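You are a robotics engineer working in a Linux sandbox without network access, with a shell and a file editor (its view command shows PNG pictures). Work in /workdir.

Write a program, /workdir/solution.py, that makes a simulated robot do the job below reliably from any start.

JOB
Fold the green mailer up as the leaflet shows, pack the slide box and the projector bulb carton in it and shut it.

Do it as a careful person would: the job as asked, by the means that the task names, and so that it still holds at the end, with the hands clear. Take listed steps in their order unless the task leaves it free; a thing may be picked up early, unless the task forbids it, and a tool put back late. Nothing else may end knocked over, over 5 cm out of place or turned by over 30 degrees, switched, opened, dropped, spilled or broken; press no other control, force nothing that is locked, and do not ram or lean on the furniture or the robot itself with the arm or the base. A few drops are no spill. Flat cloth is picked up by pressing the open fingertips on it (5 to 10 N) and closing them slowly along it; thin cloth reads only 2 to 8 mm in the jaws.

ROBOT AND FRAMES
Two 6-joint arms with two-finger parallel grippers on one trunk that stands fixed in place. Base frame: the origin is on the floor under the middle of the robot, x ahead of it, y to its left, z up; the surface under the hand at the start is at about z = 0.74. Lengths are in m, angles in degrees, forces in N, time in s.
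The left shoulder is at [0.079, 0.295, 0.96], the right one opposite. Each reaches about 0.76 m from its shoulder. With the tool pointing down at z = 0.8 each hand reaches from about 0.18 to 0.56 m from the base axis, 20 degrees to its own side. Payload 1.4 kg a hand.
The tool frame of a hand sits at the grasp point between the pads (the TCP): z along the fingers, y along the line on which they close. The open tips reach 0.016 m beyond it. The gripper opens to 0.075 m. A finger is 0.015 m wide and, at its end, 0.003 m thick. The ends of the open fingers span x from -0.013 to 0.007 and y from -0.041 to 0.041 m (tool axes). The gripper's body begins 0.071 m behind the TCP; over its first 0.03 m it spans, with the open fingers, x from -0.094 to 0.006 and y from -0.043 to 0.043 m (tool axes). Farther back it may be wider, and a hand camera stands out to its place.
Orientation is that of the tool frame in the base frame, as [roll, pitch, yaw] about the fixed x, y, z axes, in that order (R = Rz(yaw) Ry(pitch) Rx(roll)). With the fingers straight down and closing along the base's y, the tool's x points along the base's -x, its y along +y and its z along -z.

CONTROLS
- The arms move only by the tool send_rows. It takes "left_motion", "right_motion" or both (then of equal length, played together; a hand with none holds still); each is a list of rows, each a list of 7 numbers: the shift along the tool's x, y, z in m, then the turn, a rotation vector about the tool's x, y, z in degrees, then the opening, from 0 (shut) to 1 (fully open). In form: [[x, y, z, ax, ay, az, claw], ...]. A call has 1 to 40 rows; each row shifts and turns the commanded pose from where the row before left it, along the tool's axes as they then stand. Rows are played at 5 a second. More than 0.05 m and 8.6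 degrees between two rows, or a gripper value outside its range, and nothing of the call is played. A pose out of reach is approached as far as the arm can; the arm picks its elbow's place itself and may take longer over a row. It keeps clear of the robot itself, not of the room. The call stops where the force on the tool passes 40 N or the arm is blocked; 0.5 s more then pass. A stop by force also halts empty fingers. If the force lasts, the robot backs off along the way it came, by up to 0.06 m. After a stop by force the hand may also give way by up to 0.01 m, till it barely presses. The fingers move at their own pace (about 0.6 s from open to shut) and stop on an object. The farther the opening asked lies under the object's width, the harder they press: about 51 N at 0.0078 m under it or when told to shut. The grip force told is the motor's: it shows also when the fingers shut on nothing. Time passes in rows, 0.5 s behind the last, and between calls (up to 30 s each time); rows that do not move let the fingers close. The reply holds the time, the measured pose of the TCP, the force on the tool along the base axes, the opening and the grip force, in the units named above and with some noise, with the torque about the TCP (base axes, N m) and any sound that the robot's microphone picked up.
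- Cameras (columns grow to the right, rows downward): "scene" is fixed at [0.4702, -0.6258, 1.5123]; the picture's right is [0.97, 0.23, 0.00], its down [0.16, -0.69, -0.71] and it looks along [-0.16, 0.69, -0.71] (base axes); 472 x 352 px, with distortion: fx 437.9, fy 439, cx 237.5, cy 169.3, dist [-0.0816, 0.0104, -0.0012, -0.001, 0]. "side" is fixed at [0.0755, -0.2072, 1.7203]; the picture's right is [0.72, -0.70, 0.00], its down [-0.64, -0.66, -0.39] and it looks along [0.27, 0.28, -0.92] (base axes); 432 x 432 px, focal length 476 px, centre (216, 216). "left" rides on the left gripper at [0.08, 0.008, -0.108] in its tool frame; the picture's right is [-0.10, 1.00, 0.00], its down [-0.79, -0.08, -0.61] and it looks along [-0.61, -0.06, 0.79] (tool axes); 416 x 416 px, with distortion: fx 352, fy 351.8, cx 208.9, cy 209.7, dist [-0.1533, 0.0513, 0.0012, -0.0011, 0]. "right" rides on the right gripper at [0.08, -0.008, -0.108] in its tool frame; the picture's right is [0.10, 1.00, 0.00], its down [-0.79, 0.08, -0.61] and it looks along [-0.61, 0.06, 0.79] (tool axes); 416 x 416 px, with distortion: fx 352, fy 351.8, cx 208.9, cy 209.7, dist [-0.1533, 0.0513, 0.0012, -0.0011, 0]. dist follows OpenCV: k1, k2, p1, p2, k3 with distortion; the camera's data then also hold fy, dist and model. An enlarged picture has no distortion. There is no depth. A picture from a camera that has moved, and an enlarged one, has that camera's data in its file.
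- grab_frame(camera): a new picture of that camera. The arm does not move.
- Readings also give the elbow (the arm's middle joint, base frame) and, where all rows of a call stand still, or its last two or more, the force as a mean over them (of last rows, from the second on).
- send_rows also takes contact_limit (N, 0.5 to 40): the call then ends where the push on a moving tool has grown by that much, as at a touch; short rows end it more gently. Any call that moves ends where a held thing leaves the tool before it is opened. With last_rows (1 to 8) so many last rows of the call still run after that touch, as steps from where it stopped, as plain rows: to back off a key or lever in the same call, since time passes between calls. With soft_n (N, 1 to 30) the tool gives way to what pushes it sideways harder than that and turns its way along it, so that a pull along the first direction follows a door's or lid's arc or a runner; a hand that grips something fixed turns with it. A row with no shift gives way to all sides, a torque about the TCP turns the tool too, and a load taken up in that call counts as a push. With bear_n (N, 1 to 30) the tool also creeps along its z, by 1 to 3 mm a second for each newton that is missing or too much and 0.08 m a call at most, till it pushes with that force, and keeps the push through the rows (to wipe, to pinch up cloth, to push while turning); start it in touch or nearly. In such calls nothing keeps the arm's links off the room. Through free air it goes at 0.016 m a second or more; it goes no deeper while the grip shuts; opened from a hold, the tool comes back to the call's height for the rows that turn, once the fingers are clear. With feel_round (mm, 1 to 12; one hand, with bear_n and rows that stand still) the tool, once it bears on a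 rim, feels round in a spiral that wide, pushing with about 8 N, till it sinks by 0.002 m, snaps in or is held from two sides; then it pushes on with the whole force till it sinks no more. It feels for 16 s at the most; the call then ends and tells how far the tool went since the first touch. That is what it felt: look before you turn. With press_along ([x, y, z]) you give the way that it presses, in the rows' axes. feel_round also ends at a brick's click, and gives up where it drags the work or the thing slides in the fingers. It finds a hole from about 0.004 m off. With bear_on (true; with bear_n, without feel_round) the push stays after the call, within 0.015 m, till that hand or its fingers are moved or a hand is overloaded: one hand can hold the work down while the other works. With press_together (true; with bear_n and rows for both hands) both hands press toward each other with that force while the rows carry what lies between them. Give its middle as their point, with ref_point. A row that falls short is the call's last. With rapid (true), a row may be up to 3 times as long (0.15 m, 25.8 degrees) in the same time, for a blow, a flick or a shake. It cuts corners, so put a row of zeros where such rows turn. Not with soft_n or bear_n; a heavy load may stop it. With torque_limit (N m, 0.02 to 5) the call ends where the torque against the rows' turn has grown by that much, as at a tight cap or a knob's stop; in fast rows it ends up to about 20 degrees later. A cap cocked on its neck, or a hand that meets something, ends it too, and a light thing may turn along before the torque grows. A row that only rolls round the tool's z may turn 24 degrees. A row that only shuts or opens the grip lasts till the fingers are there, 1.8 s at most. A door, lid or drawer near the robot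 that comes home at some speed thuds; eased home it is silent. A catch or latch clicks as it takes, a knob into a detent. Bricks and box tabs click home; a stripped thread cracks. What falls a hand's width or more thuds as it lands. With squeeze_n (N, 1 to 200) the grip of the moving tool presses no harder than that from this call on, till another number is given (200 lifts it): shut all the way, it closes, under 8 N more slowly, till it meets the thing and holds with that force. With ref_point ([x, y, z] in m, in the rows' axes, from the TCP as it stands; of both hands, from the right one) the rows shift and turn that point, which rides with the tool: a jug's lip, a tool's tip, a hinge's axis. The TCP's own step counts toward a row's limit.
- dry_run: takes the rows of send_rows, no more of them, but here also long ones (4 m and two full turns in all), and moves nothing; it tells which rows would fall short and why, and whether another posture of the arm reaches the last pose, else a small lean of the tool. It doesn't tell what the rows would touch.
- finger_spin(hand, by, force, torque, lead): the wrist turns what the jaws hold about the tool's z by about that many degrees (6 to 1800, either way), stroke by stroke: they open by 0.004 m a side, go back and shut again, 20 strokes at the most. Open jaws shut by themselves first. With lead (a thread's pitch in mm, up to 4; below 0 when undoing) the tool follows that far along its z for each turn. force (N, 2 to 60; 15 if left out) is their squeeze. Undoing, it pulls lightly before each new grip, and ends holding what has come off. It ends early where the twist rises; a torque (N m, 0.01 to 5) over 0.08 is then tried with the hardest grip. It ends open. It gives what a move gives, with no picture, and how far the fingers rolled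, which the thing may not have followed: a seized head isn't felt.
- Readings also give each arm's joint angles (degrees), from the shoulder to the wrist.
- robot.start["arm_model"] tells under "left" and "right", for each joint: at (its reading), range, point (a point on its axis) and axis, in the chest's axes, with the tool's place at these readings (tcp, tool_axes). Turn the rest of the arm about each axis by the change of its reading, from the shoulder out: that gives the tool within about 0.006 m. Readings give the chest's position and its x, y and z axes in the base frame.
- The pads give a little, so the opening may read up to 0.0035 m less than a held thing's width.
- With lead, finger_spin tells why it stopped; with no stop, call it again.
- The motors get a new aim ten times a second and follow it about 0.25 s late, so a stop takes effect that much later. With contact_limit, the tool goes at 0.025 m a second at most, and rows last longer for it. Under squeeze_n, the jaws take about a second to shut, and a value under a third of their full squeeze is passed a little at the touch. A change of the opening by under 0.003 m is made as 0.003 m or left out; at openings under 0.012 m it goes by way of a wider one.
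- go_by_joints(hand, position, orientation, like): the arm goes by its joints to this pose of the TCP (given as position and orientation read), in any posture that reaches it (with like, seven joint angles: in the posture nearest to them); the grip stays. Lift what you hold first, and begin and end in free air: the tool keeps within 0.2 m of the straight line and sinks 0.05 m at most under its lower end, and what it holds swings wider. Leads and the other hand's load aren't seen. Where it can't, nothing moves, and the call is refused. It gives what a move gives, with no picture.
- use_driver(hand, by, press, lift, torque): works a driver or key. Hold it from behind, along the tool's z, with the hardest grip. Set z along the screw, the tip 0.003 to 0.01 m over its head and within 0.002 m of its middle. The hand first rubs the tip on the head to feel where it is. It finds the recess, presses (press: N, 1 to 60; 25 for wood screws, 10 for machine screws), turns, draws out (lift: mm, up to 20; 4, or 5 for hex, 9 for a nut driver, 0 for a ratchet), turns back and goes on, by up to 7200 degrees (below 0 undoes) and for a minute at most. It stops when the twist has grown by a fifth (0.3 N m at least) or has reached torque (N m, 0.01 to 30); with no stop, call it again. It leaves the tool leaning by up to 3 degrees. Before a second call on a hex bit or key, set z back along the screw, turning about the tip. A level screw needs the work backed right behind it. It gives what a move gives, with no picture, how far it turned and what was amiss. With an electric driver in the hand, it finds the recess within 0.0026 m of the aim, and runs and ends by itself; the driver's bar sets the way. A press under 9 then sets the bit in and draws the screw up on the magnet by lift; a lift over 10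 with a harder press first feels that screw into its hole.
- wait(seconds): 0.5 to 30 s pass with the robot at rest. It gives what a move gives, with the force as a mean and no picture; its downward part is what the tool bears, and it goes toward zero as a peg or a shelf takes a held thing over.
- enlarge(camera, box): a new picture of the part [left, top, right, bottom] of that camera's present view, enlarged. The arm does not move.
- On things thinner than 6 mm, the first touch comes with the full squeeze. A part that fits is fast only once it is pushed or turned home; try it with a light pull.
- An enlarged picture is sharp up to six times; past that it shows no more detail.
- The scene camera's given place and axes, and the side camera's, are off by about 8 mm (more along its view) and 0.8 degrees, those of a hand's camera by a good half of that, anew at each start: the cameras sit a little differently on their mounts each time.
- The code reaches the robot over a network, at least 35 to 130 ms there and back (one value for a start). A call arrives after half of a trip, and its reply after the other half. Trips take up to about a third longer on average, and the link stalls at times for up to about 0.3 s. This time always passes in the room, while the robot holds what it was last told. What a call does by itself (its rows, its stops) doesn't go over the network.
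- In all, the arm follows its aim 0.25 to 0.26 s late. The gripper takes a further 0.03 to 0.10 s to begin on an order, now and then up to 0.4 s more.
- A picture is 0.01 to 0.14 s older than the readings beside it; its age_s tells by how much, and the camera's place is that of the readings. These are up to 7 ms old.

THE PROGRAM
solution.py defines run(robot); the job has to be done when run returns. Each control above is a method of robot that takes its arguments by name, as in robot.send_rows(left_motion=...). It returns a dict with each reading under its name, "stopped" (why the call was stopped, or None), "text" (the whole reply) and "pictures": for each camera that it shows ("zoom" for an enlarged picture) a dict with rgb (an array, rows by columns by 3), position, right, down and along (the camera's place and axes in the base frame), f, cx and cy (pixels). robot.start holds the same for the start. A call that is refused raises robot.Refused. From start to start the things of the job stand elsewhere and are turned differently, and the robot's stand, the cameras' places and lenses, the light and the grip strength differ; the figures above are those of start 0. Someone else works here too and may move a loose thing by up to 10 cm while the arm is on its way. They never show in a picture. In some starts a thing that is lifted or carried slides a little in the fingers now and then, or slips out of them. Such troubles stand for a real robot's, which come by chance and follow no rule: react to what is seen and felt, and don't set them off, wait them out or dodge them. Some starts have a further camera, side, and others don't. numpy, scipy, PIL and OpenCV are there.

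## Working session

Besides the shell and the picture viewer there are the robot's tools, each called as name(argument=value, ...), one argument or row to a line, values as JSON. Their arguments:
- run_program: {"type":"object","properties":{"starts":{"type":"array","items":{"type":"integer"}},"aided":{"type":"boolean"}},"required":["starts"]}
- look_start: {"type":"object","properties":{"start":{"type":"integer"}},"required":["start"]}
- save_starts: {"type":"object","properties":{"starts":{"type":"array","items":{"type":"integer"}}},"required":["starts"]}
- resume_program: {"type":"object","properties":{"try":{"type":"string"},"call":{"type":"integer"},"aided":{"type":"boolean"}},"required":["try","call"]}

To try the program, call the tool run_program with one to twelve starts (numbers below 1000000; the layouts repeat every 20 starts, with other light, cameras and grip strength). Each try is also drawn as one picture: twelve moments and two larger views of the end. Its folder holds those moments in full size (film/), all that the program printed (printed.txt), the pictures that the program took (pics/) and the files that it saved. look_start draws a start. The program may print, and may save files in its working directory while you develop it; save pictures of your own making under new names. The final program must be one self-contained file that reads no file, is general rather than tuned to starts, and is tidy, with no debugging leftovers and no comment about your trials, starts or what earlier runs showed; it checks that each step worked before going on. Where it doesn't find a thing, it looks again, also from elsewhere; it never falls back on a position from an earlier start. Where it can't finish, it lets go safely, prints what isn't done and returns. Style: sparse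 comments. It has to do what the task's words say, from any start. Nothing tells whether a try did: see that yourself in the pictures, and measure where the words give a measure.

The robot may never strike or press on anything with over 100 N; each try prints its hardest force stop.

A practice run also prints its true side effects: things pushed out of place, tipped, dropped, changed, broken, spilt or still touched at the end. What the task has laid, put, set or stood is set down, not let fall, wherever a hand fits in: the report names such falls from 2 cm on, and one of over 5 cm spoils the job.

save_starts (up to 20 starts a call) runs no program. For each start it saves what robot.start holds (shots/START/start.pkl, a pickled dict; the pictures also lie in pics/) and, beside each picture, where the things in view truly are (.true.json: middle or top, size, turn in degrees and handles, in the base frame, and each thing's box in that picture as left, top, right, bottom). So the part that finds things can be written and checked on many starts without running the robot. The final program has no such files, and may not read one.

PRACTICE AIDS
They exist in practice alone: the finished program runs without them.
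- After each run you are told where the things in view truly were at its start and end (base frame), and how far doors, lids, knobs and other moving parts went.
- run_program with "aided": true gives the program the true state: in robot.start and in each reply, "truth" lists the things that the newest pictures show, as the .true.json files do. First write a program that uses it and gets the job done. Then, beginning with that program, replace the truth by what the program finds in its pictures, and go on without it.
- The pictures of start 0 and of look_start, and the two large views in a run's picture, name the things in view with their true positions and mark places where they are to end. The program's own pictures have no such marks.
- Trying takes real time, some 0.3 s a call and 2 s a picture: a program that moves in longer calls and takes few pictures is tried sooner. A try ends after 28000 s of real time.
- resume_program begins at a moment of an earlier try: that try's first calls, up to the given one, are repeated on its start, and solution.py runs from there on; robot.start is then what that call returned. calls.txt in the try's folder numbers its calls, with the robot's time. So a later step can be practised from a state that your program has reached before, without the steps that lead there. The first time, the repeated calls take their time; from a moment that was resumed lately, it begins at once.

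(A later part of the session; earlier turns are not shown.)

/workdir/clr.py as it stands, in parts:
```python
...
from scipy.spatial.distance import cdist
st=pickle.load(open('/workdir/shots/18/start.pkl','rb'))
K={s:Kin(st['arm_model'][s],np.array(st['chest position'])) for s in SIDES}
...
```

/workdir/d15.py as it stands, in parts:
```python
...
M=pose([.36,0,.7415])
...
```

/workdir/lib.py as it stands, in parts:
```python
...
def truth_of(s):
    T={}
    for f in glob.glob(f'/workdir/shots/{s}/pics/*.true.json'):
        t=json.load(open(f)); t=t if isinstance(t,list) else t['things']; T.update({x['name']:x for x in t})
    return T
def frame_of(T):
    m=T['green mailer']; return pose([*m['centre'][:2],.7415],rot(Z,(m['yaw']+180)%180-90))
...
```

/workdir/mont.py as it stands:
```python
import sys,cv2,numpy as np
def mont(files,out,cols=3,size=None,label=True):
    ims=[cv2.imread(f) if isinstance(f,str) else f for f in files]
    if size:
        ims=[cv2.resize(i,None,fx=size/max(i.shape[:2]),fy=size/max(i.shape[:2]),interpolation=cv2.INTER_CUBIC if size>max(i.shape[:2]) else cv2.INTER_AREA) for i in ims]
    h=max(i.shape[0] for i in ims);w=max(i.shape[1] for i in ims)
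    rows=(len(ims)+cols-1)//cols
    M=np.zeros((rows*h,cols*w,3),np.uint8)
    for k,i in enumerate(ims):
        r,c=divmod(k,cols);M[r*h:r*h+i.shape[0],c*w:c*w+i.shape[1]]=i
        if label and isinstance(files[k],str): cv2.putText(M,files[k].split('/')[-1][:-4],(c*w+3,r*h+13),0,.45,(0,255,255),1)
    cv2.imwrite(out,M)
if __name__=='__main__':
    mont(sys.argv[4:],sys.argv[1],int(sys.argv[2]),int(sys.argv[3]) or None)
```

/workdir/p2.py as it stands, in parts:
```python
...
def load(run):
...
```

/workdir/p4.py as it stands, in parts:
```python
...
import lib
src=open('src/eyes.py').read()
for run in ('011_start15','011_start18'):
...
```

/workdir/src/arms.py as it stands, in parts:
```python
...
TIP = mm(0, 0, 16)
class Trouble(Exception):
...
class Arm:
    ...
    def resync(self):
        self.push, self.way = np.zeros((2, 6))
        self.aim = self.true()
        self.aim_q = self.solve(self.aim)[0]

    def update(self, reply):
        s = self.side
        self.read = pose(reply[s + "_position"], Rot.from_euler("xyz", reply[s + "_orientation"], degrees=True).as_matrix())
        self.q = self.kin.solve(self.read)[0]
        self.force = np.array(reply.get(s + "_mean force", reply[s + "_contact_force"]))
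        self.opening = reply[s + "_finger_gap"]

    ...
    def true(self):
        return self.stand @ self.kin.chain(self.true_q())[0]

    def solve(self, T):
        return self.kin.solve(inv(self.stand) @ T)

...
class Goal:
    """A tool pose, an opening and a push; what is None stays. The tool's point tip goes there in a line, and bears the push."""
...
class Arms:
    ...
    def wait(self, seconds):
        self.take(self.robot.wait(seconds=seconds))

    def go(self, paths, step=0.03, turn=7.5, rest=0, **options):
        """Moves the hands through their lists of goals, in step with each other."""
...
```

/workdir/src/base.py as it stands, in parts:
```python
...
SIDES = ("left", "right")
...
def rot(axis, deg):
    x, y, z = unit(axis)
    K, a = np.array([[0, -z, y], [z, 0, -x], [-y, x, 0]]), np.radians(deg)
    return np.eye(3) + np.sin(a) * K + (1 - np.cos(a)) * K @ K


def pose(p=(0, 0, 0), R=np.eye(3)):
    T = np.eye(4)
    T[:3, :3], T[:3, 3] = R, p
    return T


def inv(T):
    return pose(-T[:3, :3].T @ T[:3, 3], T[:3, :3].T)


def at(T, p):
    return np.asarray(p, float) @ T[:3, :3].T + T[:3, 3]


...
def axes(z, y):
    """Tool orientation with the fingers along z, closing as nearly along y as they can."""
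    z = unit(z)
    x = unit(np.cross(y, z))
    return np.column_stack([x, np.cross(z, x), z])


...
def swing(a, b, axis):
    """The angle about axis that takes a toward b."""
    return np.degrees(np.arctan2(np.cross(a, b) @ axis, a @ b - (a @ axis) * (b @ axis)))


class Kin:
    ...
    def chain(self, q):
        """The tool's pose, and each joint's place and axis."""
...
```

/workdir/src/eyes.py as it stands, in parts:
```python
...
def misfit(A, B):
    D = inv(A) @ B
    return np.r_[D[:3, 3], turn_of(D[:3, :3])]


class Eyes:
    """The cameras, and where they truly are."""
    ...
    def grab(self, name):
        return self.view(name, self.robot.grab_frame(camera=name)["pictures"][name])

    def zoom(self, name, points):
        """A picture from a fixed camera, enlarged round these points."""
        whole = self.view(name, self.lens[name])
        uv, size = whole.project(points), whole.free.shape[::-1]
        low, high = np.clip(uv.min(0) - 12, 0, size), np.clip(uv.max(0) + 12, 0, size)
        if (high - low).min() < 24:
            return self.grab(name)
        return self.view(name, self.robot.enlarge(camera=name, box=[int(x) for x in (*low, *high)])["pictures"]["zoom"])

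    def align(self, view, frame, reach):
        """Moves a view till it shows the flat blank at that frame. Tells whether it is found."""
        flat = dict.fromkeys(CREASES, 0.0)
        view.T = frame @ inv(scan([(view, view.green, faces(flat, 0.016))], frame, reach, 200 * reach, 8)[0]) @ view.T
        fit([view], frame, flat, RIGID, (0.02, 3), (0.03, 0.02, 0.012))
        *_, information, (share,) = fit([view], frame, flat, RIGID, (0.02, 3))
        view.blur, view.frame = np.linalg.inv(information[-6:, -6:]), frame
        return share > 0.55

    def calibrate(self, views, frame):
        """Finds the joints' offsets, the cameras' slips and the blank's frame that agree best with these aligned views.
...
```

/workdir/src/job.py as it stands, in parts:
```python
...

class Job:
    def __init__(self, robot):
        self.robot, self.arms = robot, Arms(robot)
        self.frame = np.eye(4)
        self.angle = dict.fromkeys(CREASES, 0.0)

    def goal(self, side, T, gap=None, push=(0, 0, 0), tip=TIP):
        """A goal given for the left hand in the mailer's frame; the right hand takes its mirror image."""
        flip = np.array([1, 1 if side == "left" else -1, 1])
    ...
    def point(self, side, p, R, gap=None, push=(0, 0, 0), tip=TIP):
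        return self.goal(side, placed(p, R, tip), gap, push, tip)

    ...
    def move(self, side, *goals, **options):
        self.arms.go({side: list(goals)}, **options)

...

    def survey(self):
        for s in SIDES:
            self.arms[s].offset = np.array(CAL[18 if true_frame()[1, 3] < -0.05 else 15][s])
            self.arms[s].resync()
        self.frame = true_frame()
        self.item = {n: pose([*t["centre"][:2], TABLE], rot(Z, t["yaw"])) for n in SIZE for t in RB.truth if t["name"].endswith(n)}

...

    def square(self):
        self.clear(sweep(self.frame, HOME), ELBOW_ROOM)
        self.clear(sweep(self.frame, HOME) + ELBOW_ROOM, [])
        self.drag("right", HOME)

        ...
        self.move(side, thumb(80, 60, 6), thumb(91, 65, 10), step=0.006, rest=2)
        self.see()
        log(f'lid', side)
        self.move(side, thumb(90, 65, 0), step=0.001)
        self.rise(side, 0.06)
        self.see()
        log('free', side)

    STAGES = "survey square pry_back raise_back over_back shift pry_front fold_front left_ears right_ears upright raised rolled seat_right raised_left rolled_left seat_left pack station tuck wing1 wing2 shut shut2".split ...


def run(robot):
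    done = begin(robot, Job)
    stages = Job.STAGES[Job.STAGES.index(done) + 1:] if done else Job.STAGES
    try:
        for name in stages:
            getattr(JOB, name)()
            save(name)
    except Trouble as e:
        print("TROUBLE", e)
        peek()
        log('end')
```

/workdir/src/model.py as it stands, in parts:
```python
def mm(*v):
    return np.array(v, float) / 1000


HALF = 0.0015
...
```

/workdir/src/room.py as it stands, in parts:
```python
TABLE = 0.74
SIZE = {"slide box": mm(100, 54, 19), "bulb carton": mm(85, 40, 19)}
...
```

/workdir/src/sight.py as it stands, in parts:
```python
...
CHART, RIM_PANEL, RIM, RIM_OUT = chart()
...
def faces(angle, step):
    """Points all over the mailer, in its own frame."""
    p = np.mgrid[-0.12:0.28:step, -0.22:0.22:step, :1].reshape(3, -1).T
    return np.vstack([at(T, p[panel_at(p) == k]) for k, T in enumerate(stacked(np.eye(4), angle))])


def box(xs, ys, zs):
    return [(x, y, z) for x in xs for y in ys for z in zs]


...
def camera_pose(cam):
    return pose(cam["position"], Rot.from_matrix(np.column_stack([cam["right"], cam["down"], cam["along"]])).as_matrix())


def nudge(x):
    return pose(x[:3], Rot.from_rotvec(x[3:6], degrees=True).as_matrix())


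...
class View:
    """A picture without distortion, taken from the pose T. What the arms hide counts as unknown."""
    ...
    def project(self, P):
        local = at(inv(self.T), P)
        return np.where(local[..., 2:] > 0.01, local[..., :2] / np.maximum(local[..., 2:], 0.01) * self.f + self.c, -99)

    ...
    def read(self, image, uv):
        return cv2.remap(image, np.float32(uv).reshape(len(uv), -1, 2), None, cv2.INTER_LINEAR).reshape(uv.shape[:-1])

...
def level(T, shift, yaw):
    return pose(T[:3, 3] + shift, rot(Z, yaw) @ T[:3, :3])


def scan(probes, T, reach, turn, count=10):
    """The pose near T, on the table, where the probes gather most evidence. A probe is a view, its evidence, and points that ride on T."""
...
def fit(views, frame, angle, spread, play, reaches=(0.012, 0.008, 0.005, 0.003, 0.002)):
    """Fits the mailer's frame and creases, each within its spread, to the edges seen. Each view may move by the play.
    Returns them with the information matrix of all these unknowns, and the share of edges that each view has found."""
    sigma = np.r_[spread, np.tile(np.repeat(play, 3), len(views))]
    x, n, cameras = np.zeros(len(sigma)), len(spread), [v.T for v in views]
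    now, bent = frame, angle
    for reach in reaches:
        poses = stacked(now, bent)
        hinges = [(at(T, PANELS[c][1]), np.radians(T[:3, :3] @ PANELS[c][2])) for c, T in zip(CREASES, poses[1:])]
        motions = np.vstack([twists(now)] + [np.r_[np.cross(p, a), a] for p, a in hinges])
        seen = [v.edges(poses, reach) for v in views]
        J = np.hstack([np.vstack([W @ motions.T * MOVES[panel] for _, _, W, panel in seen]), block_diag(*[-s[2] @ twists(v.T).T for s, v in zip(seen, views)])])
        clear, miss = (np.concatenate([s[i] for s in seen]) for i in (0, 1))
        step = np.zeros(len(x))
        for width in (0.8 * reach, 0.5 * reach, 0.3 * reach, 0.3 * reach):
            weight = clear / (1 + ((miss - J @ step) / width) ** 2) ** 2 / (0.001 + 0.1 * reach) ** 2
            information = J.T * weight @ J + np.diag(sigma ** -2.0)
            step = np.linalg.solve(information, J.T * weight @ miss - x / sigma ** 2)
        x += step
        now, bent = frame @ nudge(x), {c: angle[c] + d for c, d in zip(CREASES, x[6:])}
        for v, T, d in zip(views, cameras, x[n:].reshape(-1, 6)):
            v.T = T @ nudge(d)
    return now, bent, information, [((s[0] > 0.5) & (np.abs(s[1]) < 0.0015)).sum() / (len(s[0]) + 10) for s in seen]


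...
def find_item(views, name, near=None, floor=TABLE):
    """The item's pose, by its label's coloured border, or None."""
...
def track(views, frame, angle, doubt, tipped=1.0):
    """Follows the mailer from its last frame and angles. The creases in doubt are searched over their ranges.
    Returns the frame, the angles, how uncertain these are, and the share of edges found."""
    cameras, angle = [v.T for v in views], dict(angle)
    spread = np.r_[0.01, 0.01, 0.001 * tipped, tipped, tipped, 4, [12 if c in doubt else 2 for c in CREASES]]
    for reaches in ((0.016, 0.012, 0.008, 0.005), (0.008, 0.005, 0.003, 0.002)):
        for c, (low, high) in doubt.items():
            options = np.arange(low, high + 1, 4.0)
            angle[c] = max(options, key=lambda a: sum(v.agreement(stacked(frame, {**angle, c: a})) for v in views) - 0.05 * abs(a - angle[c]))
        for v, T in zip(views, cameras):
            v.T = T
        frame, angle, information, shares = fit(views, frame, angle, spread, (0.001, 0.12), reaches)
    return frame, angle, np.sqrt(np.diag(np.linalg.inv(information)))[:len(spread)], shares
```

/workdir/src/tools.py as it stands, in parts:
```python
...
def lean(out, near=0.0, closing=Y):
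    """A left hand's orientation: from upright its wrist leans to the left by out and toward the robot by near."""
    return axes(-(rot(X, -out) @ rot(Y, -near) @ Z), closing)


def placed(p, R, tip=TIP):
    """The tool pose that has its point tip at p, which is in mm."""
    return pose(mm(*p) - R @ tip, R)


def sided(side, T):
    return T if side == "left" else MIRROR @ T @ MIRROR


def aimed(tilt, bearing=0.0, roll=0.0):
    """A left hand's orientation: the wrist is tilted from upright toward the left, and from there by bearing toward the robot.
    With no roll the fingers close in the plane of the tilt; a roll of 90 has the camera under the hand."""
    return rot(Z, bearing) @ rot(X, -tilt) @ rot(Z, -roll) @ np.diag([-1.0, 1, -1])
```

```bash
cd /workdir && cat > p9.py <<'E'
from lib import *
from p2 import WORKP
class R: pass
r=R(); r.start=pickle.load(open('shots/18/start.pkl','rb')); arms=Arms(r); E=Eyes(r,arms); a=arms['left']; K=a.kin; M=E.mount['left']
WORKP=WORKP+[((113,107,0),axes(-Z,X)),((-116,66,0),axes(-Z,-X)),((-130,-45,5),lean(10,30,X)),((80,66,50),aimed(81,5,30)),((60,110,15),rot(X,-37)@rot(Z,55)@lean(0)),((-30,200,5),lean(54,10)),((-30,50,90),lean(42,24)),((-52,48,44),lean(24,0,X)),((20,20,120),aimed(45,14,20))]
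def f(x,q,cam):
    F=level(np.eye(4),[x[0],x[1],0],x[2]); F=pose([.38,0,0])@F@pose([-.38,0,0])
    T=inv(F)@pose(K.point[0])@nudge(x[9:15])@pose(-K.point[0])@K.chain(q+x[3:9])[0]
    return T@M@nudge(x[15:21]) if cam else T
sig=np.r_[.1,.1,20,[2.5]*6,.003,.003,.003,.5,1,.1,np.array([.006,.006,.012,.6,.6,.6])*.6]
st=np.diag(sig*1e-3)
WJ=[]
for p,Rr in WORKP:
    q,sp=K.solve(pose([.37,-.01,.7415])@placed(p,Rr)); print(p,q.round(),round(sp))
    WJ.append(np.array([(at(f(d,q,0),TIP)-at(f(0*d,q,0),TIP))/1e-3 for d in st]).T)
WJ=np.vstack(WJ)*1000
def posefor(c,centre):
    Rr=aimed(*c[:3]); aim=centre+mm(c[3],c[4],0)
    return pose(aim-c[5]/1000*Rr@M[:3,2]-Rr@M[:3,3],Rr),aim
hand=mm(*(box((-98,8),(-82,82),(-55,-90))+box((-80,-10),(-35,35),(-90,-200))+box((70,106),(-26,26),(-112,-140))+box((0,),(-40,40),(16,))))
def ok(c):
    for ce in ((.35,-.04),(.35,.09),(.41,-.04),(.41,.09)):
      for sg in (1,-1):
        T,_=posefor(c,np.array([ce[0],ce[1]*sg,.7415])); H=at(T,hand)
        if K.solve(T)[1]<6 or H[:,2].min()<.805 or H[:,0].max()>.55 or (H[:,0]<.19).any() or H[:,1].max()>.47: return False
    return (T[:3,:3]@M[:3,2])[2]<-.55
def info(c):
    T,aim=posefor(c,np.array([.38,0,.7415])); q=K.solve(T)[0]; C=f(0*sig,q,1); B=pose(aim)
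    def m(C2): return misfit(B,C@inv(C2)@B)
    J=np.array([m(f(d,q,1))/1e-3 for d in st]).T
    Jq=np.array([m(f(0*sig,q+d,1)) for d in np.diag(np.repeat((.08,.12),3))])
    s=c[5]/250
    cov=np.diag(np.array([.0003,.0003,.0005,.2,.2,.1])**2*s*s)+Jq.T@Jq
    return J.T@np.linalg.inv(cov)@J,q
rng=np.random.default_rng(1); C=[]
while len(C)<700:
    c=np.array([rng.integers(0,14)*5,rng.integers(-4,10)*10,rng.integers(-12,13)*10,rng.integers(-3,4)*20,rng.integers(-4,5)*20,rng.integers(20,34)*10])
    if ok(c): C.append(c)
I=[info(c) for c in C]
def cost(A): return np.sqrt(np.trace(WJ@np.linalg.solve(A,WJ.T))/len(WJ)*3)
for n in (8,10,12):
    S=list(rng.integers(0,len(C),n))
    for it in range(3):
        for i in range(n):
            A=np.eye(21)+sum(I[k][0] for j,k in enumerate(S) if j!=i)
            S[i]=min((k for k in range(len(C)) if k not in S[:i]+S[i+1:]),key=lambda k:cost(A+I[k][0]))
    print(n,cost(np.eye(21)+sum(I[k][0] for k in S)),'random',np.mean([cost(np.eye(21)+sum(I[k][0] for k in rng.integers(0,len(C),n))) for _ in range(20)]))
    S.sort(key=lambda k:-I[k][1][5])
    for k in S: print('  ',tuple(int(x) for x in C[k]),I[k][1].round(),posefor(C[k],np.array([.38,0,.7415]))[0][:3,3])
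E
time python3 p9.py
```

```text
(113, 107, 0) [ 30.  62.  62.  56.  90. -60.] 32
(0, 45, 2) [ 40.  41. 101.  28.  79. -49.] 60
(-10, 160, 2) [ 11.  30. 130.  10.  49. -75.] 43
(70, 64, 50) [ 10.  78.  53.  70.  13. -22.] 11
(-10, -64, 11) [ 45.  39. 120. -22.  83.  39.] 55
(-12, 78, 69) [ 38.  18. 123.  14.  97.  34.] 52
(53, 48, 125) [ 14.  34. 114.  14.  37. 113.] 5
(-116, 66, 0) [ 56.  35. 115.  31.  90. -34.] 57
(113, 107, 0) [ 30.  62.  62.  56.  90. -60.] 32
(-116, 66, 0) [ 46.  24. 133.  23.  90. 136.] -18
(-130, -45, 5) [ 77.  39. 111.  12. 117. -15.] 61
(80, 66, 50) [  9.  56. 110. -43.  17.  28.] 15
(60, 110, 15) [  9.  48. 102.  23.  54.  66.] 52
(-30, 200, 5) [ -7.  38. 132.   2.  36. -11.] 34
(-30, 50, 90) [ 31.  10. 142. -17.  72.  28.] 33
(-52, 48, 44) [ 41.  24. 119.  20.  72. -46.] 56
(20, 20, 120) [ 26.  24. 113.  11.  57.  30.] 55
8 1.2530738629718576 random 2.3157001119984306
   (0, -10, -70, 0, 60, 240) [ 40.  35.  95.  50.  90. 100.] [0.34 0.01 0.82]
   (35, -40, -100, -40, -60, 220) [36. 50. 81. 51. 55. 96.] [ 0.34 -0.07  0.83]
   (25, 40, -20, 60, 80, 280) [ 31.  15. 126.  16.  82.  93.] [0.35 0.04 0.85]
   (50, 10, -50, 40, 20, 310) [ 18.  13. 137.   1.  47.  89.] [0.33 0.06 0.89]
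   (45, -40, -100, -40, 80, 240) [14. 47. 91. 66. 50. 66.] [0.35 0.08 0.85]
   (65, -10, -80, -60, 40, 320) [  1.  27. 126.  45.  26.  60.] [0.3  0.13 0.9 ]
   (20, -30, 50, 0, 80, 300) [ 12.  32.  98.  57.  71. -70.] [0.39 0.22 0.83]
   (15, 90, -120, -40, -20, 240) [ 53.  33. 100.  38. 102. -98.] [0.38 0.01 0.84]
10 1.1366054837730633 random 1.9762667683085966
   (0, -10, -70, 0, 60, 240) [ 40.  35.  95.  50.  90. 100.] [0.34 0.01 0.82]
   (35, -40, -100, -40, -60, 220) [36. 50. 81. 51. 55. 96.] [ 0.34 -0.07  0.83]
   (50, 10, -50, 40, 20, 310) [ 18.  13. 137.   1.  47.  89.] [0.33 0.06 0.89]
   (10, 90, 50, 60, 80, 280) [ 40.  28. 102.  42.  96.  80.] [0.35 0.03 0.84]
   (55, 0, -40, 40, -20, 330) [ 16.  19. 132.   8.  38.  66.] [0.32 0.07 0.89]
   (45, -40, -100, -40, 80, 240) [14. 47. 91. 66. 50. 66.] [0.35 0.08 0.85]
   (65, -10, -80, -60, 40, 320) [  1.  27. 126.  45.  26.  60.] [0.3  0.13 0.9 ]
   (45, -20, -10, 20, 60, 320) [  2.  33. 106.  58.  48. -15.] [0.32 0.19 0.85]
   (15, 40, 110, 60, 80, 330) [ 15.  14. 117.  37.  81. -54.] [0.39 0.23 0.86]
   (15, 90, -120, -40, -20, 240) [ 53.  33. 100.  38. 102. -98.] [0.38 0.01 0.84]
12 1.0509457172518306 random 1.9456631691600381
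   (0, -10, -70, 0, 60, 240) [ 40.  35.  95.  50.  90. 100.] [0.34 0.01 0.82]
   (35, -40, -100, -40, -60, 220) [36. 50. 81. 51. 55. 96.] [ 0.34 -0.07  0.83]
   (50, 10, -50, 40, 20, 310) [ 18.  13. 137.   1.  47.  89.] [0.33 0.06 0.89]
   (10, 90, 50, 60, 80, 280) [ 40.  28. 102.  42.  96.  80.] [0.35 0.03 0.84]
   (65, -10, -90, -20, 40, 310) [  3.  35. 113.  47.  26.  73.] [0.36 0.12 0.9 ]
   (55, 0, -40, 40, -20, 330) [ 16.  19. 132.   8.  38.  66.] [0.32 0.07 0.89]
   (45, -40, -100, -40, 80, 240) [14. 47. 91. 66. 50. 66.] [0.35 0.08 0.85]
   (65, -10, -80, -60, 40, 320) [  1.  27. 126.  45.  26.  60.] [0.3  0.13 0.9 ]
   (45, -20, -10, 20, 60, 320) [  2.  33. 106.  58.  48. -15.] [0.32 0.19 0.85]
   (15, 40, 110, 60, 80, 330) [ 15.  14. 117.  37.  81. -54.] [0.39 0.23 0.86]
   (0, -20, 110, -60, -20, 260) [ 46.  37.  88.  55.  90. -84.] [0.38 0.04 0.84]
   (15, 90, -120, -40, -20, 240) [ 53.  33. 100.  38. 102. -98.] [0.38 0.01 0.84]
real	0m14.660s
user	0m14.450s
sys	0m0.132s
```

```bash
cd /workdir && df -h . | tail -1; python3 - <<'E'
from lib import *
for s in range(20):
    T=truth_of(s); F=frame_of(T)
    def g(n):
        t=[v for k,v in T.items() if n in k and 'goal' not in k]
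        return (np.round(t[0].get('centre',t[0].get('top')),2)[:2].tolist(),round(t[0].get('yaw',0))) if t else None
    print(s,F[:2,3],round(swing(X,F[:3,0],Z)),'sl',g('slide box'),'bu',g('bulb carton'),'leaf',g('leaflet'))
print(list(T))
E
```

```text
/dev/vda        252G  3.6G   78G   5% /
0 [0.27 0.08] 3 sl ([0.39, 0.28], 113) bu ([0.42, -0.18], -169) leaf None
1 [ 0.29 -0.03] 12 sl ([0.6, 0.17], 170) bu ([0.36, -0.36], 165) leaf None
2 [0.35 0.02] 21 sl ([0.47, 0.26], 4) bu ([0.54, -0.14], -157) leaf None
3 [ 0.31 -0.07] 24 sl ([0.5, 0.24], 115) bu ([0.54, -0.21], 42) leaf None
4 [ 0.39 -0.02] -18 sl ([0.64, 0.25], 171) bu ([0.5, -0.25], 116) leaf None
5 [0.38 0.1 ] 11 sl ([0.54, 0.33], -109) bu ([0.56, -0.15], 4) leaf None
6 [0.28 0.18] -34 sl ([0.48, 0.31], 95) bu ([0.3, -0.08], -52) leaf None
7 [0.28 0.05] -38 sl ([0.61, 0.29], -17) bu ([0.47, -0.24], -37) leaf None
8 [ 0.28 -0.  ] 7 sl ([0.38, 0.34], -109) bu ([0.42, -0.16], -68) leaf None
9 [0.37 0.  ] -17 sl ([0.52, 0.31], -102) bu ([0.56, -0.18], -148) leaf ([0.69, -0.63], -90)
10 [ 0.38 -0.01] -14 sl ([0.54, 0.14], -19) bu ([0.51, -0.3], 53) leaf None
11 [ 0.34 -0.08] 22 sl ([0.52, 0.19], 38) bu ([0.59, -0.2], -11) leaf None
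12 [0.32 0.01] -12 sl ([0.52, 0.17], -6) bu ([0.5, -0.24], 120) leaf None
13 [0.3  0.04] -2 sl ([0.47, 0.27], 179) bu ([0.52, -0.24], 118) leaf None
14 [0.29 0.06] 1 sl ([0.56, 0.43], 132) bu ([0.46, -0.13], -60) leaf None
15 [0.32 0.02] -5 sl ([0.57, 0.31], 92) bu ([0.58, -0.22], 15) leaf None
16 [ 0.41 -0.04] 33 sl ([0.6, 0.25], -161) bu ([0.62, -0.12], -128) leaf None
17 [0.28 0.12] 24 sl ([0.39, 0.39], -74) bu ([0.38, -0.16], 47) leaf None
18 [ 0.34 -0.1 ] -1 sl ([0.49, 0.25], -8) bu ([0.54, -0.37], -74) leaf None
19 [ 0.25 -0.03] 25 sl ([0.38, 0.22], -173) bu ([0.48, -0.28], -90) leaf None
['green mailer', 'slide box', 'green mailer inside', 'projector bulb carton', 'cartridge fuse', 'main plug', 'fuse parts board', 'green mailer left back ear', 'green mailer left lid wing', 'knurled panel nut', 'green mailer back wall', 'green mailer lid', 'green mailer left outer wall', 'green mailer left wall top']
```

```bash
cd /workdir && ls runs/116_start18/pics | head -30; cat runs/116_start18/pics/$(ls runs/116_start18/pics | grep zoom.json | head -1); echo; cat runs/116_start18/pics/$(ls runs/116_start18/pics | grep left.json | tail -1); echo; head -30 runs/116_start18/calls.txt | cut -c1-200; du -sh runs/114_start18 runs
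```

```text
000_left.json
000_left.png
000_right.json
000_right.png
000_scene.json
000_scene.png
000_side.json
000_side.png
019_side.json
019_side.png
020_left.json
020_left.png
021_right.json
021_right.png
022_zoom.json
022_zoom.png
029_side.json
029_side.png
030_left.json
030_left.png
031_right.json
031_right.png
032_zoom.json
032_zoom.png
039_side.json
039_side.png
040_left.json
040_left.png
041_right.json
041_right.png
{"position": [0.6854, 0.6132, 1.5347], "right": [-0.8918, 0.4524, 0.0], "down": [0.3179, 0.6267, -0.7115], "along": [-0.3218, -0.6345, -0.7027], "f": 755.1, "cx": 258.1, "cy": 194.3, "age_s": 0.044}
{"position": [0.3682, 0.3003, 0.9242], "right": [0.0699, 0.9958, -0.0594], "down": [0.6194, 0.0034, 0.785], "along": [0.7819, -0.0917, -0.6165], "f": 352.0, "cx": 208.9, "cy": 209.7, "fy": 351.8, "dist": [-0.1533, 0.0513, 0.0012, -0.0011, 0], "model": "radial", "age_s": 0.052}
1 1.1 s wait
2 4.5 s send_rows
3 5.9 s send_rows
4 9.7 s send_rows
5 11.6 s send_rows
6 12.7 s send_rows
7 13.9 s send_rows
8 15.2 s send_rows
9 16.4 s send_rows
10 20.9 s send_rows
11 22.6 s send_rows
12 25.8 s send_rows
13 26.9 s send_rows
14 28.1 s send_rows
15 28.3 s grab_frame
16 28.4 s grab_frame
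17 28.6 s grab_frame
18 28.7 s enlarge
19 30.2 s send_rows
20 31.8 s send_rows
21 33.4 s send_rows
22 34.4 s send_rows
23 35.6 s send_rows
24 35.8 s grab_frame
25 35.9 s grab_frame
26 36.1 s grab_frame
27 36.2 s enlarge
28 37.5 s send_rows
29 39.2 s send_rows
30 40.7 s send_rows
42M	runs/114_start18
2.0G	runs
```

```bash
cd /workdir && cp src/job.py src/job_old2.py && cp src/devkit.py src/devkit_old.py && cat > src/devkit.py <<'E'


import pickle, glob, os


class Counted:
    def __init__(self, robot, n=0):
        self.robot, self.n, self.start, self.Refused, self.time = robot, n, robot.start, robot.Refused, robot.start['time']
        self.truth = {t['name']: t for t in robot.start.get('truth', [])}

    def __getattr__(self, name):
        def call(**k):
            self.n += 1
            r = getattr(self.robot, name)(**k)
            self.time = r.get('time', self.time)
            if name in ('grab_frame', 'enlarge'):
                self.truth.update({t['name']: t for t in r.get('truth', [])})
            else:
                self.truth = {}
            return r
        return call


_init = View.__init__
def _keep(self, *a):
    _init(self, *a)
    self.args = a
View.__init__ = _keep


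def nick(n):
    return "".join(w[0].upper() if w in ("left", "right") else w[:2] for w in n.split())


def f3(v, k=1000):
    return "[" + " ".join(f"{x*k:.0f}" for x in v) + "]"


def true_frame():
    t = RB.truth.get("green mailer")
    return t and pose([*t["centre"][:2], 0.7415], rot(Z, (t["yaw"] + 180) % 180 - 90))


def true_angles():
    return {t["name"][13:].replace(" wall top", " top").replace(" wall", "").replace("lid wing", "wing").replace(" flap", "").replace("lid tuck", "tuck"): t["now"]
            for t in RB.truth.values() if "now" in t and t["name"].startswith("green mailer ")}


def true_item(name):
    return next((pose([*t["centre"][:2], t["centre"][2] - .0095], rot(Z, t["yaw"])) for n, t in RB.truth.items() if n.endswith(name) and 'goal' not in n), None)


def gauge():
    return JOB.__dict__.get('gauge', np.eye(4))


def log(tag, s=None):
    if s is None:
        return print(tag)
    a, Mi = JOB.arms[s], inv(JOB.frame)
    print(tag, s[0], f3(at(Mi @ a.aim, TIP)), 'e', f3(at(Mi @ a.true(), TIP) - at(Mi @ a.aim, TIP)), f'g{a.opening*1000:.1f}')


def log_see(views, before, doubt, share):
    import sys
    F, A, B = true_frame(), true_angles(), JOB.angle
    last = JOB.__dict__.setdefault('shown', dict.fromkeys(CREASES, 0.0))
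    s = ' '.join(f"{nick(c)}={B[c]:.0f}" + (f"/{A[c]:.0f}" if c in A and abs(A[c] - B[c]) > 2.5 else '' if c in A else '?')
                 for c in CREASES if c in doubt or abs(A.get(c, B[c]) - last[c]) > 2.5 or abs(A.get(c, B[c]) - B[c]) > 7)
    last.update({c: A.get(c, B[c]) for c in CREASES if c in doubt or abs(A.get(c, B[c]) - last[c]) > 2.5})
    e = '' if F is None else misfit(gauge() @ F, JOB.frame)[[0, 1, 5]] * (1000, 1000, 1)
    f = sys._getframe(2)
    print(f' @{RB.n} {f.f_code.co_name}', f3(JOB.frame[:2, 3]), f'{swing(X, JOB.frame[:3, 0], Z):.0f}', ('E' + f3(e, 1)) if len(e) and np.abs(e).max() > 1.5 else '', f's{share:.1f}' if share < .55 else '', s)
    pickle.dump(([v.args for v in views], before, doubt, JOB.frame, B, RB.truth, gauge()), open(f'see_{RB.n:03d}.pkl', 'wb'))


def log_item(views, name, near, T):
    G = true_item(name)
    e = None if G is None or T is None else misfit(gauge() @ G, T)
    print(f' @{RB.n} item', name[:5], None if T is None else f3(T[:3, 3]), '' if e is None else f3([*e[:3] * 1000, (e[5] + 90) % 180 - 90], 1))
    pickle.dump(([v.args for v in views], name, near, T, RB.truth, gauge()), open(f'item_{RB.n:03d}_{name[:2]}.pkl', 'wb'))


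def log_survey(views, chi):
    F = true_frame()
    if F is not None:
        JOB.gauge = JOB.frame @ inv(F)
    print('survey', [sum(v.name == s for v in views) for s in SIDES], len(views), f'chi {np.median(chi):.2f} {chi.max():.2f}', '' if F is None else f3(misfit(F, JOB.frame)[[0, 1, 5]] * (1000, 1000, 1), 1),
          *[f3(JOB.arms[s].offset, 1) for s in SIDES])


def peek(p=(0, 0, 40), h=.2):
    for n in JOB.eyes.fixed:
        JOB.eyes.zoom(n, at(JOB.frame, mm(*p) + h * np.array(box((-1, 1), (-1, 1), (0,)))))


def save(name):
    arms = JOB.arms
    arms.wait(0.5)
    pickle.dump((RB.n, RB.time, name, {k: v for k, v in JOB.eyes.__dict__.items() if k not in ('robot', 'arms')}, {k: v for k, v in JOB.__dict__.items() if k not in ('arms', 'robot', 'eyes')},
                 {s: {k: v for k, v in arms[s].__dict__.items() if k != 'kin'} for s in SIDES}, MODEL), open(f'cp_{name}.pkl', 'wb'))
    print(f'== {name} {RB.n} t={RB.time:.0f}')


def begin(robot, cls):
    """Returns the name of the last stage that is done."""
    global RB, JOB, MODEL
    done = None
    if robot.start['time'] > 0:
        cks = [pickle.load(open(f, 'rb')) for f in sorted(glob.glob('/workdir/runs/*/cp_*.pkl'), reverse=True)[:900]]
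        best = min(cks, key=lambda ck: abs(ck[1] - robot.start['time']) / 10 + 300 * sum(np.abs(ck[5][s]['read'][:3, 3] - robot.start[s + '_position']).max() for s in SIDES))
        print('resuming', best[2], best[0], round(best[1] - robot.start['time'], 2))
        n, _, done, eyes, job, arms, MODEL = best
        robot.start['arm_model'], robot.start['pictures'] = MODEL, eyes['lens']
        RB = Counted(robot, n)
        JOB = cls(RB)
        JOB.__dict__.update(job)
        JOB.eyes.__dict__.update(eyes)
        for s in SIDES:
            JOB.arms[s].__dict__.update(arms[s])
    else:
        RB, MODEL = Counted(robot), robot.start['arm_model']
        JOB = cls(RB)
    return done


def run(robot):
    done = begin(robot, Job)
    stages = Job.STAGES[Job.STAGES.index(done) + 1:] if done else Job.STAGES
    try:
        for name in stages[:stages.index(LAST) + 1] if LAST in stages else stages:
            getattr(JOB, name)()
            save(name)
    except Trouble as e:
        print("TROUBLE", e)
        peek()
        for s in SIDES:
            log('end', s)
E
cat > b.sh <<'E'
#!/bin/bash
# b.sh [last stage]
cat src/base.py src/model.py src/arms.py src/tools.py src/room.py src/sight.py src/eyes.py src/job.py src/devkit.py exp.py > solution.py
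echo "LAST = '$1'" >> solution.py
python3 -m pyflakes solution.py 2>/dev/null | head; python3 -c "import ast;ast.parse(open('solution.py').read())"
E
python3 - <<'E'
import re
s=open('src/sight.py').read()
s=s.replace('''    return now, bent, information, [((s[0] > 0.5) & (np.abs(s[1]) < 0.0015)).sum() / (len(s[0]) + 10) for s in seen]''','''    return now, bent, information, ((clear > 0.5) & (np.abs(miss) < 0.0015)).sum() / (len(clear) + 10)''')
s=s.replace("and the share of edges that each view has found.","and the share of edges found.")
s=s.replace("frame, angle, information, shares = fit(","frame, angle, information, share = fit(").replace("[:len(spread)], shares","[:len(spread)], share")
s=s.replace("[12 if c in doubt else 2 for c in CREASES]","[12 if c in doubt else 4 if angle[c] else 1e-6 for c in CREASES]")
open('src/sight.py','w').write(s)
s=open('src/eyes.py').read()
s=s.replace("*_, information, (share,) = fit","*_, information, share = fit")
s=s.replace('''    def zoom(self, name, points):''','''    def sees(self, name, points):
        """The share of these points that a picture would show."""
        T = self.arms[name].read @ self.mount[name] if name in SIDES else camera_pose(self.lens[name])
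        view = self.view(name, dict(self.lens[name], position=T[:3, 3], right=T[:3, 0], down=T[:3, 1], along=T[:3, 2]))
        return view.read(view.free, view.project(points[None])).mean()

    def look(self, points, least=0.2):
        """Pictures of these points from all cameras that show enough of them."""
        return [self.grab(name) if name in SIDES else self.zoom(name, points) for name in self.lens if self.sees(name, points) > least]

    def zoom(self, name, points):''')
open('src/eyes.py','w').write(s)
s=open('src/job.py').read()
a=s.index("    def survey(self):"); b=s.index("    def square(self):")
s=s[:a]+'''    def retire(self, *sides):
        """Takes the hands out of the way, to where their cameras overlook the table."""
        self.arms.go({s: [Goal(pose(Z * max(0, 0.9 - self.arms[s].aim[2, 3])) @ self.arms[s].aim), Goal(sided(s, REST))] for s in sides}, step=0.045, turn=8, rest=2)

    def tour(self, side):
        """Pictures of the blank from the hand's camera, in many postures."""
        centre = np.clip(at(self.frame, mm(60, 0, 0)), (0.35, -0.09, 0), (0.41, 0.09, 1))
        mount, views = self.eyes.mount["left"], []
        for *posture, x, y, distance in TOUR:
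            R = aimed(*posture)
            T = pose(centre) @ sided(side, pose(mm(x, y, 0) - R @ at(mount, mm(0, 0, distance)), R))
            try:
                self.move(side, Goal(T), step=0.045, turn=8, rest=2)
                views.append(self.eyes.grab(side))
            except Trouble:
                pass
        self.move(side, Goal(pose([0.3, 0, 0.95]) @ sided(side, pose(0.25 * Y, lean(0)))), step=0.045, turn=8)
        self.retire(side)
        return views

    def survey(self):
        """Finds the blank, and uses it to learn where the arms and the cameras truly are."""
        self.retire(*SIDES)
        for _ in range(4):
            views = [self.eyes.grab(name) for name in self.eyes.lens]
            self.frame = scan([(v, v.green, faces(self.angle, 0.022)) for v in views], pose([0.33, 0, TABLE + HALF]), 0.25, 70, 14)[0]
            points = at(self.frame, 1.2 * RIM)
            views = [self.eyes.zoom(name, points) for name in self.eyes.fixed] + self.tour("left") + self.tour("right")
            views += [self.eyes.zoom(name, points) for name in self.eyes.fixed]
            views = [v for v in views if self.eyes.align(v, self.frame, 0.07)]
            if min(sum(v.name == s for v in views) for s in SIDES) < 7:
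                continue
            self.frame, misfits = self.eyes.calibrate(views, self.frame)
            log_survey(views, misfits)
            for s in SIDES:
                self.arms[s].resync()
            if np.sort(misfits)[-2] < 2.5:
                return
        raise Trouble("the mailer is not found")

    def find_items(self):
        for name, s in zip(SIZE, (1, -1)):
            views = self.eyes.look(np.mgrid[0.3:0.7:5j, 0.05 * s:0.48 * s:5j, TABLE:TABLE:1j].reshape(3, -1).T, 0.1)
            T = find_item(views, name)
            log_item(views, name, None, T)

    def see(self, doubt={}, tipped=1.0):
        """Looks where the mailer is and how it is folded. The creases in doubt may be anywhere in their ranges."""
        before = self.frame, self.angle
        views = self.eyes.look(at(self.frame, np.vstack([faces({**self.angle, **{c: span[k] for c, span in doubt.items()}}, 0.02) for k in (0, 1)])))
        frame, self.angle, _, share = track(views, self.frame, self.angle, doubt, tipped)
        self.frame = pose([*frame[:2, 3], TABLE + HALF], rot(Z, swing(X, frame[:3, 0], Z)))
        log_see(views, before, doubt, share)

'''+s[b:]
s=s.replace("self.robot, self.arms = robot, Arms(robot)\n","self.robot, self.arms = robot, Arms(robot)\n        self.eyes = Eyes(robot, self.arms)\n")
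s=s.replace(".kin.solve(",".solve(")
s=s[:s.index("\n\ndef run(robot)")]
s=s.replace('"survey square','"survey find_items square')
s=s.replace("class Job:",'''REST = placed((280, 420, 960), lean(0, 0, X))
TOUR = ((15, 90, -120, -40, -20, 240), (0, -20, 110, -60, -20, 260), (15, 40, 110, 60, 80, 330), (45, -20, -10, 20, 60, 320),
        (45, -40, -100, -40, 80, 240), (65, -10, -80, -60, 40, 320), (65, -10, -90, -20, 40, 310), (55, 0, -40, 40, -20, 330),
        (50, 10, -50, 40, 20, 310), (10, 90, 50, 60, 80, 280), (0, -10, -70, 0, 60, 240), (35, -40, -100, -40, -60, 220))


class Job:''')
open('src/job.py','w').write(s)
E
./b.sh find_items
```

```text
bash: ./b.sh: Permission denied
```

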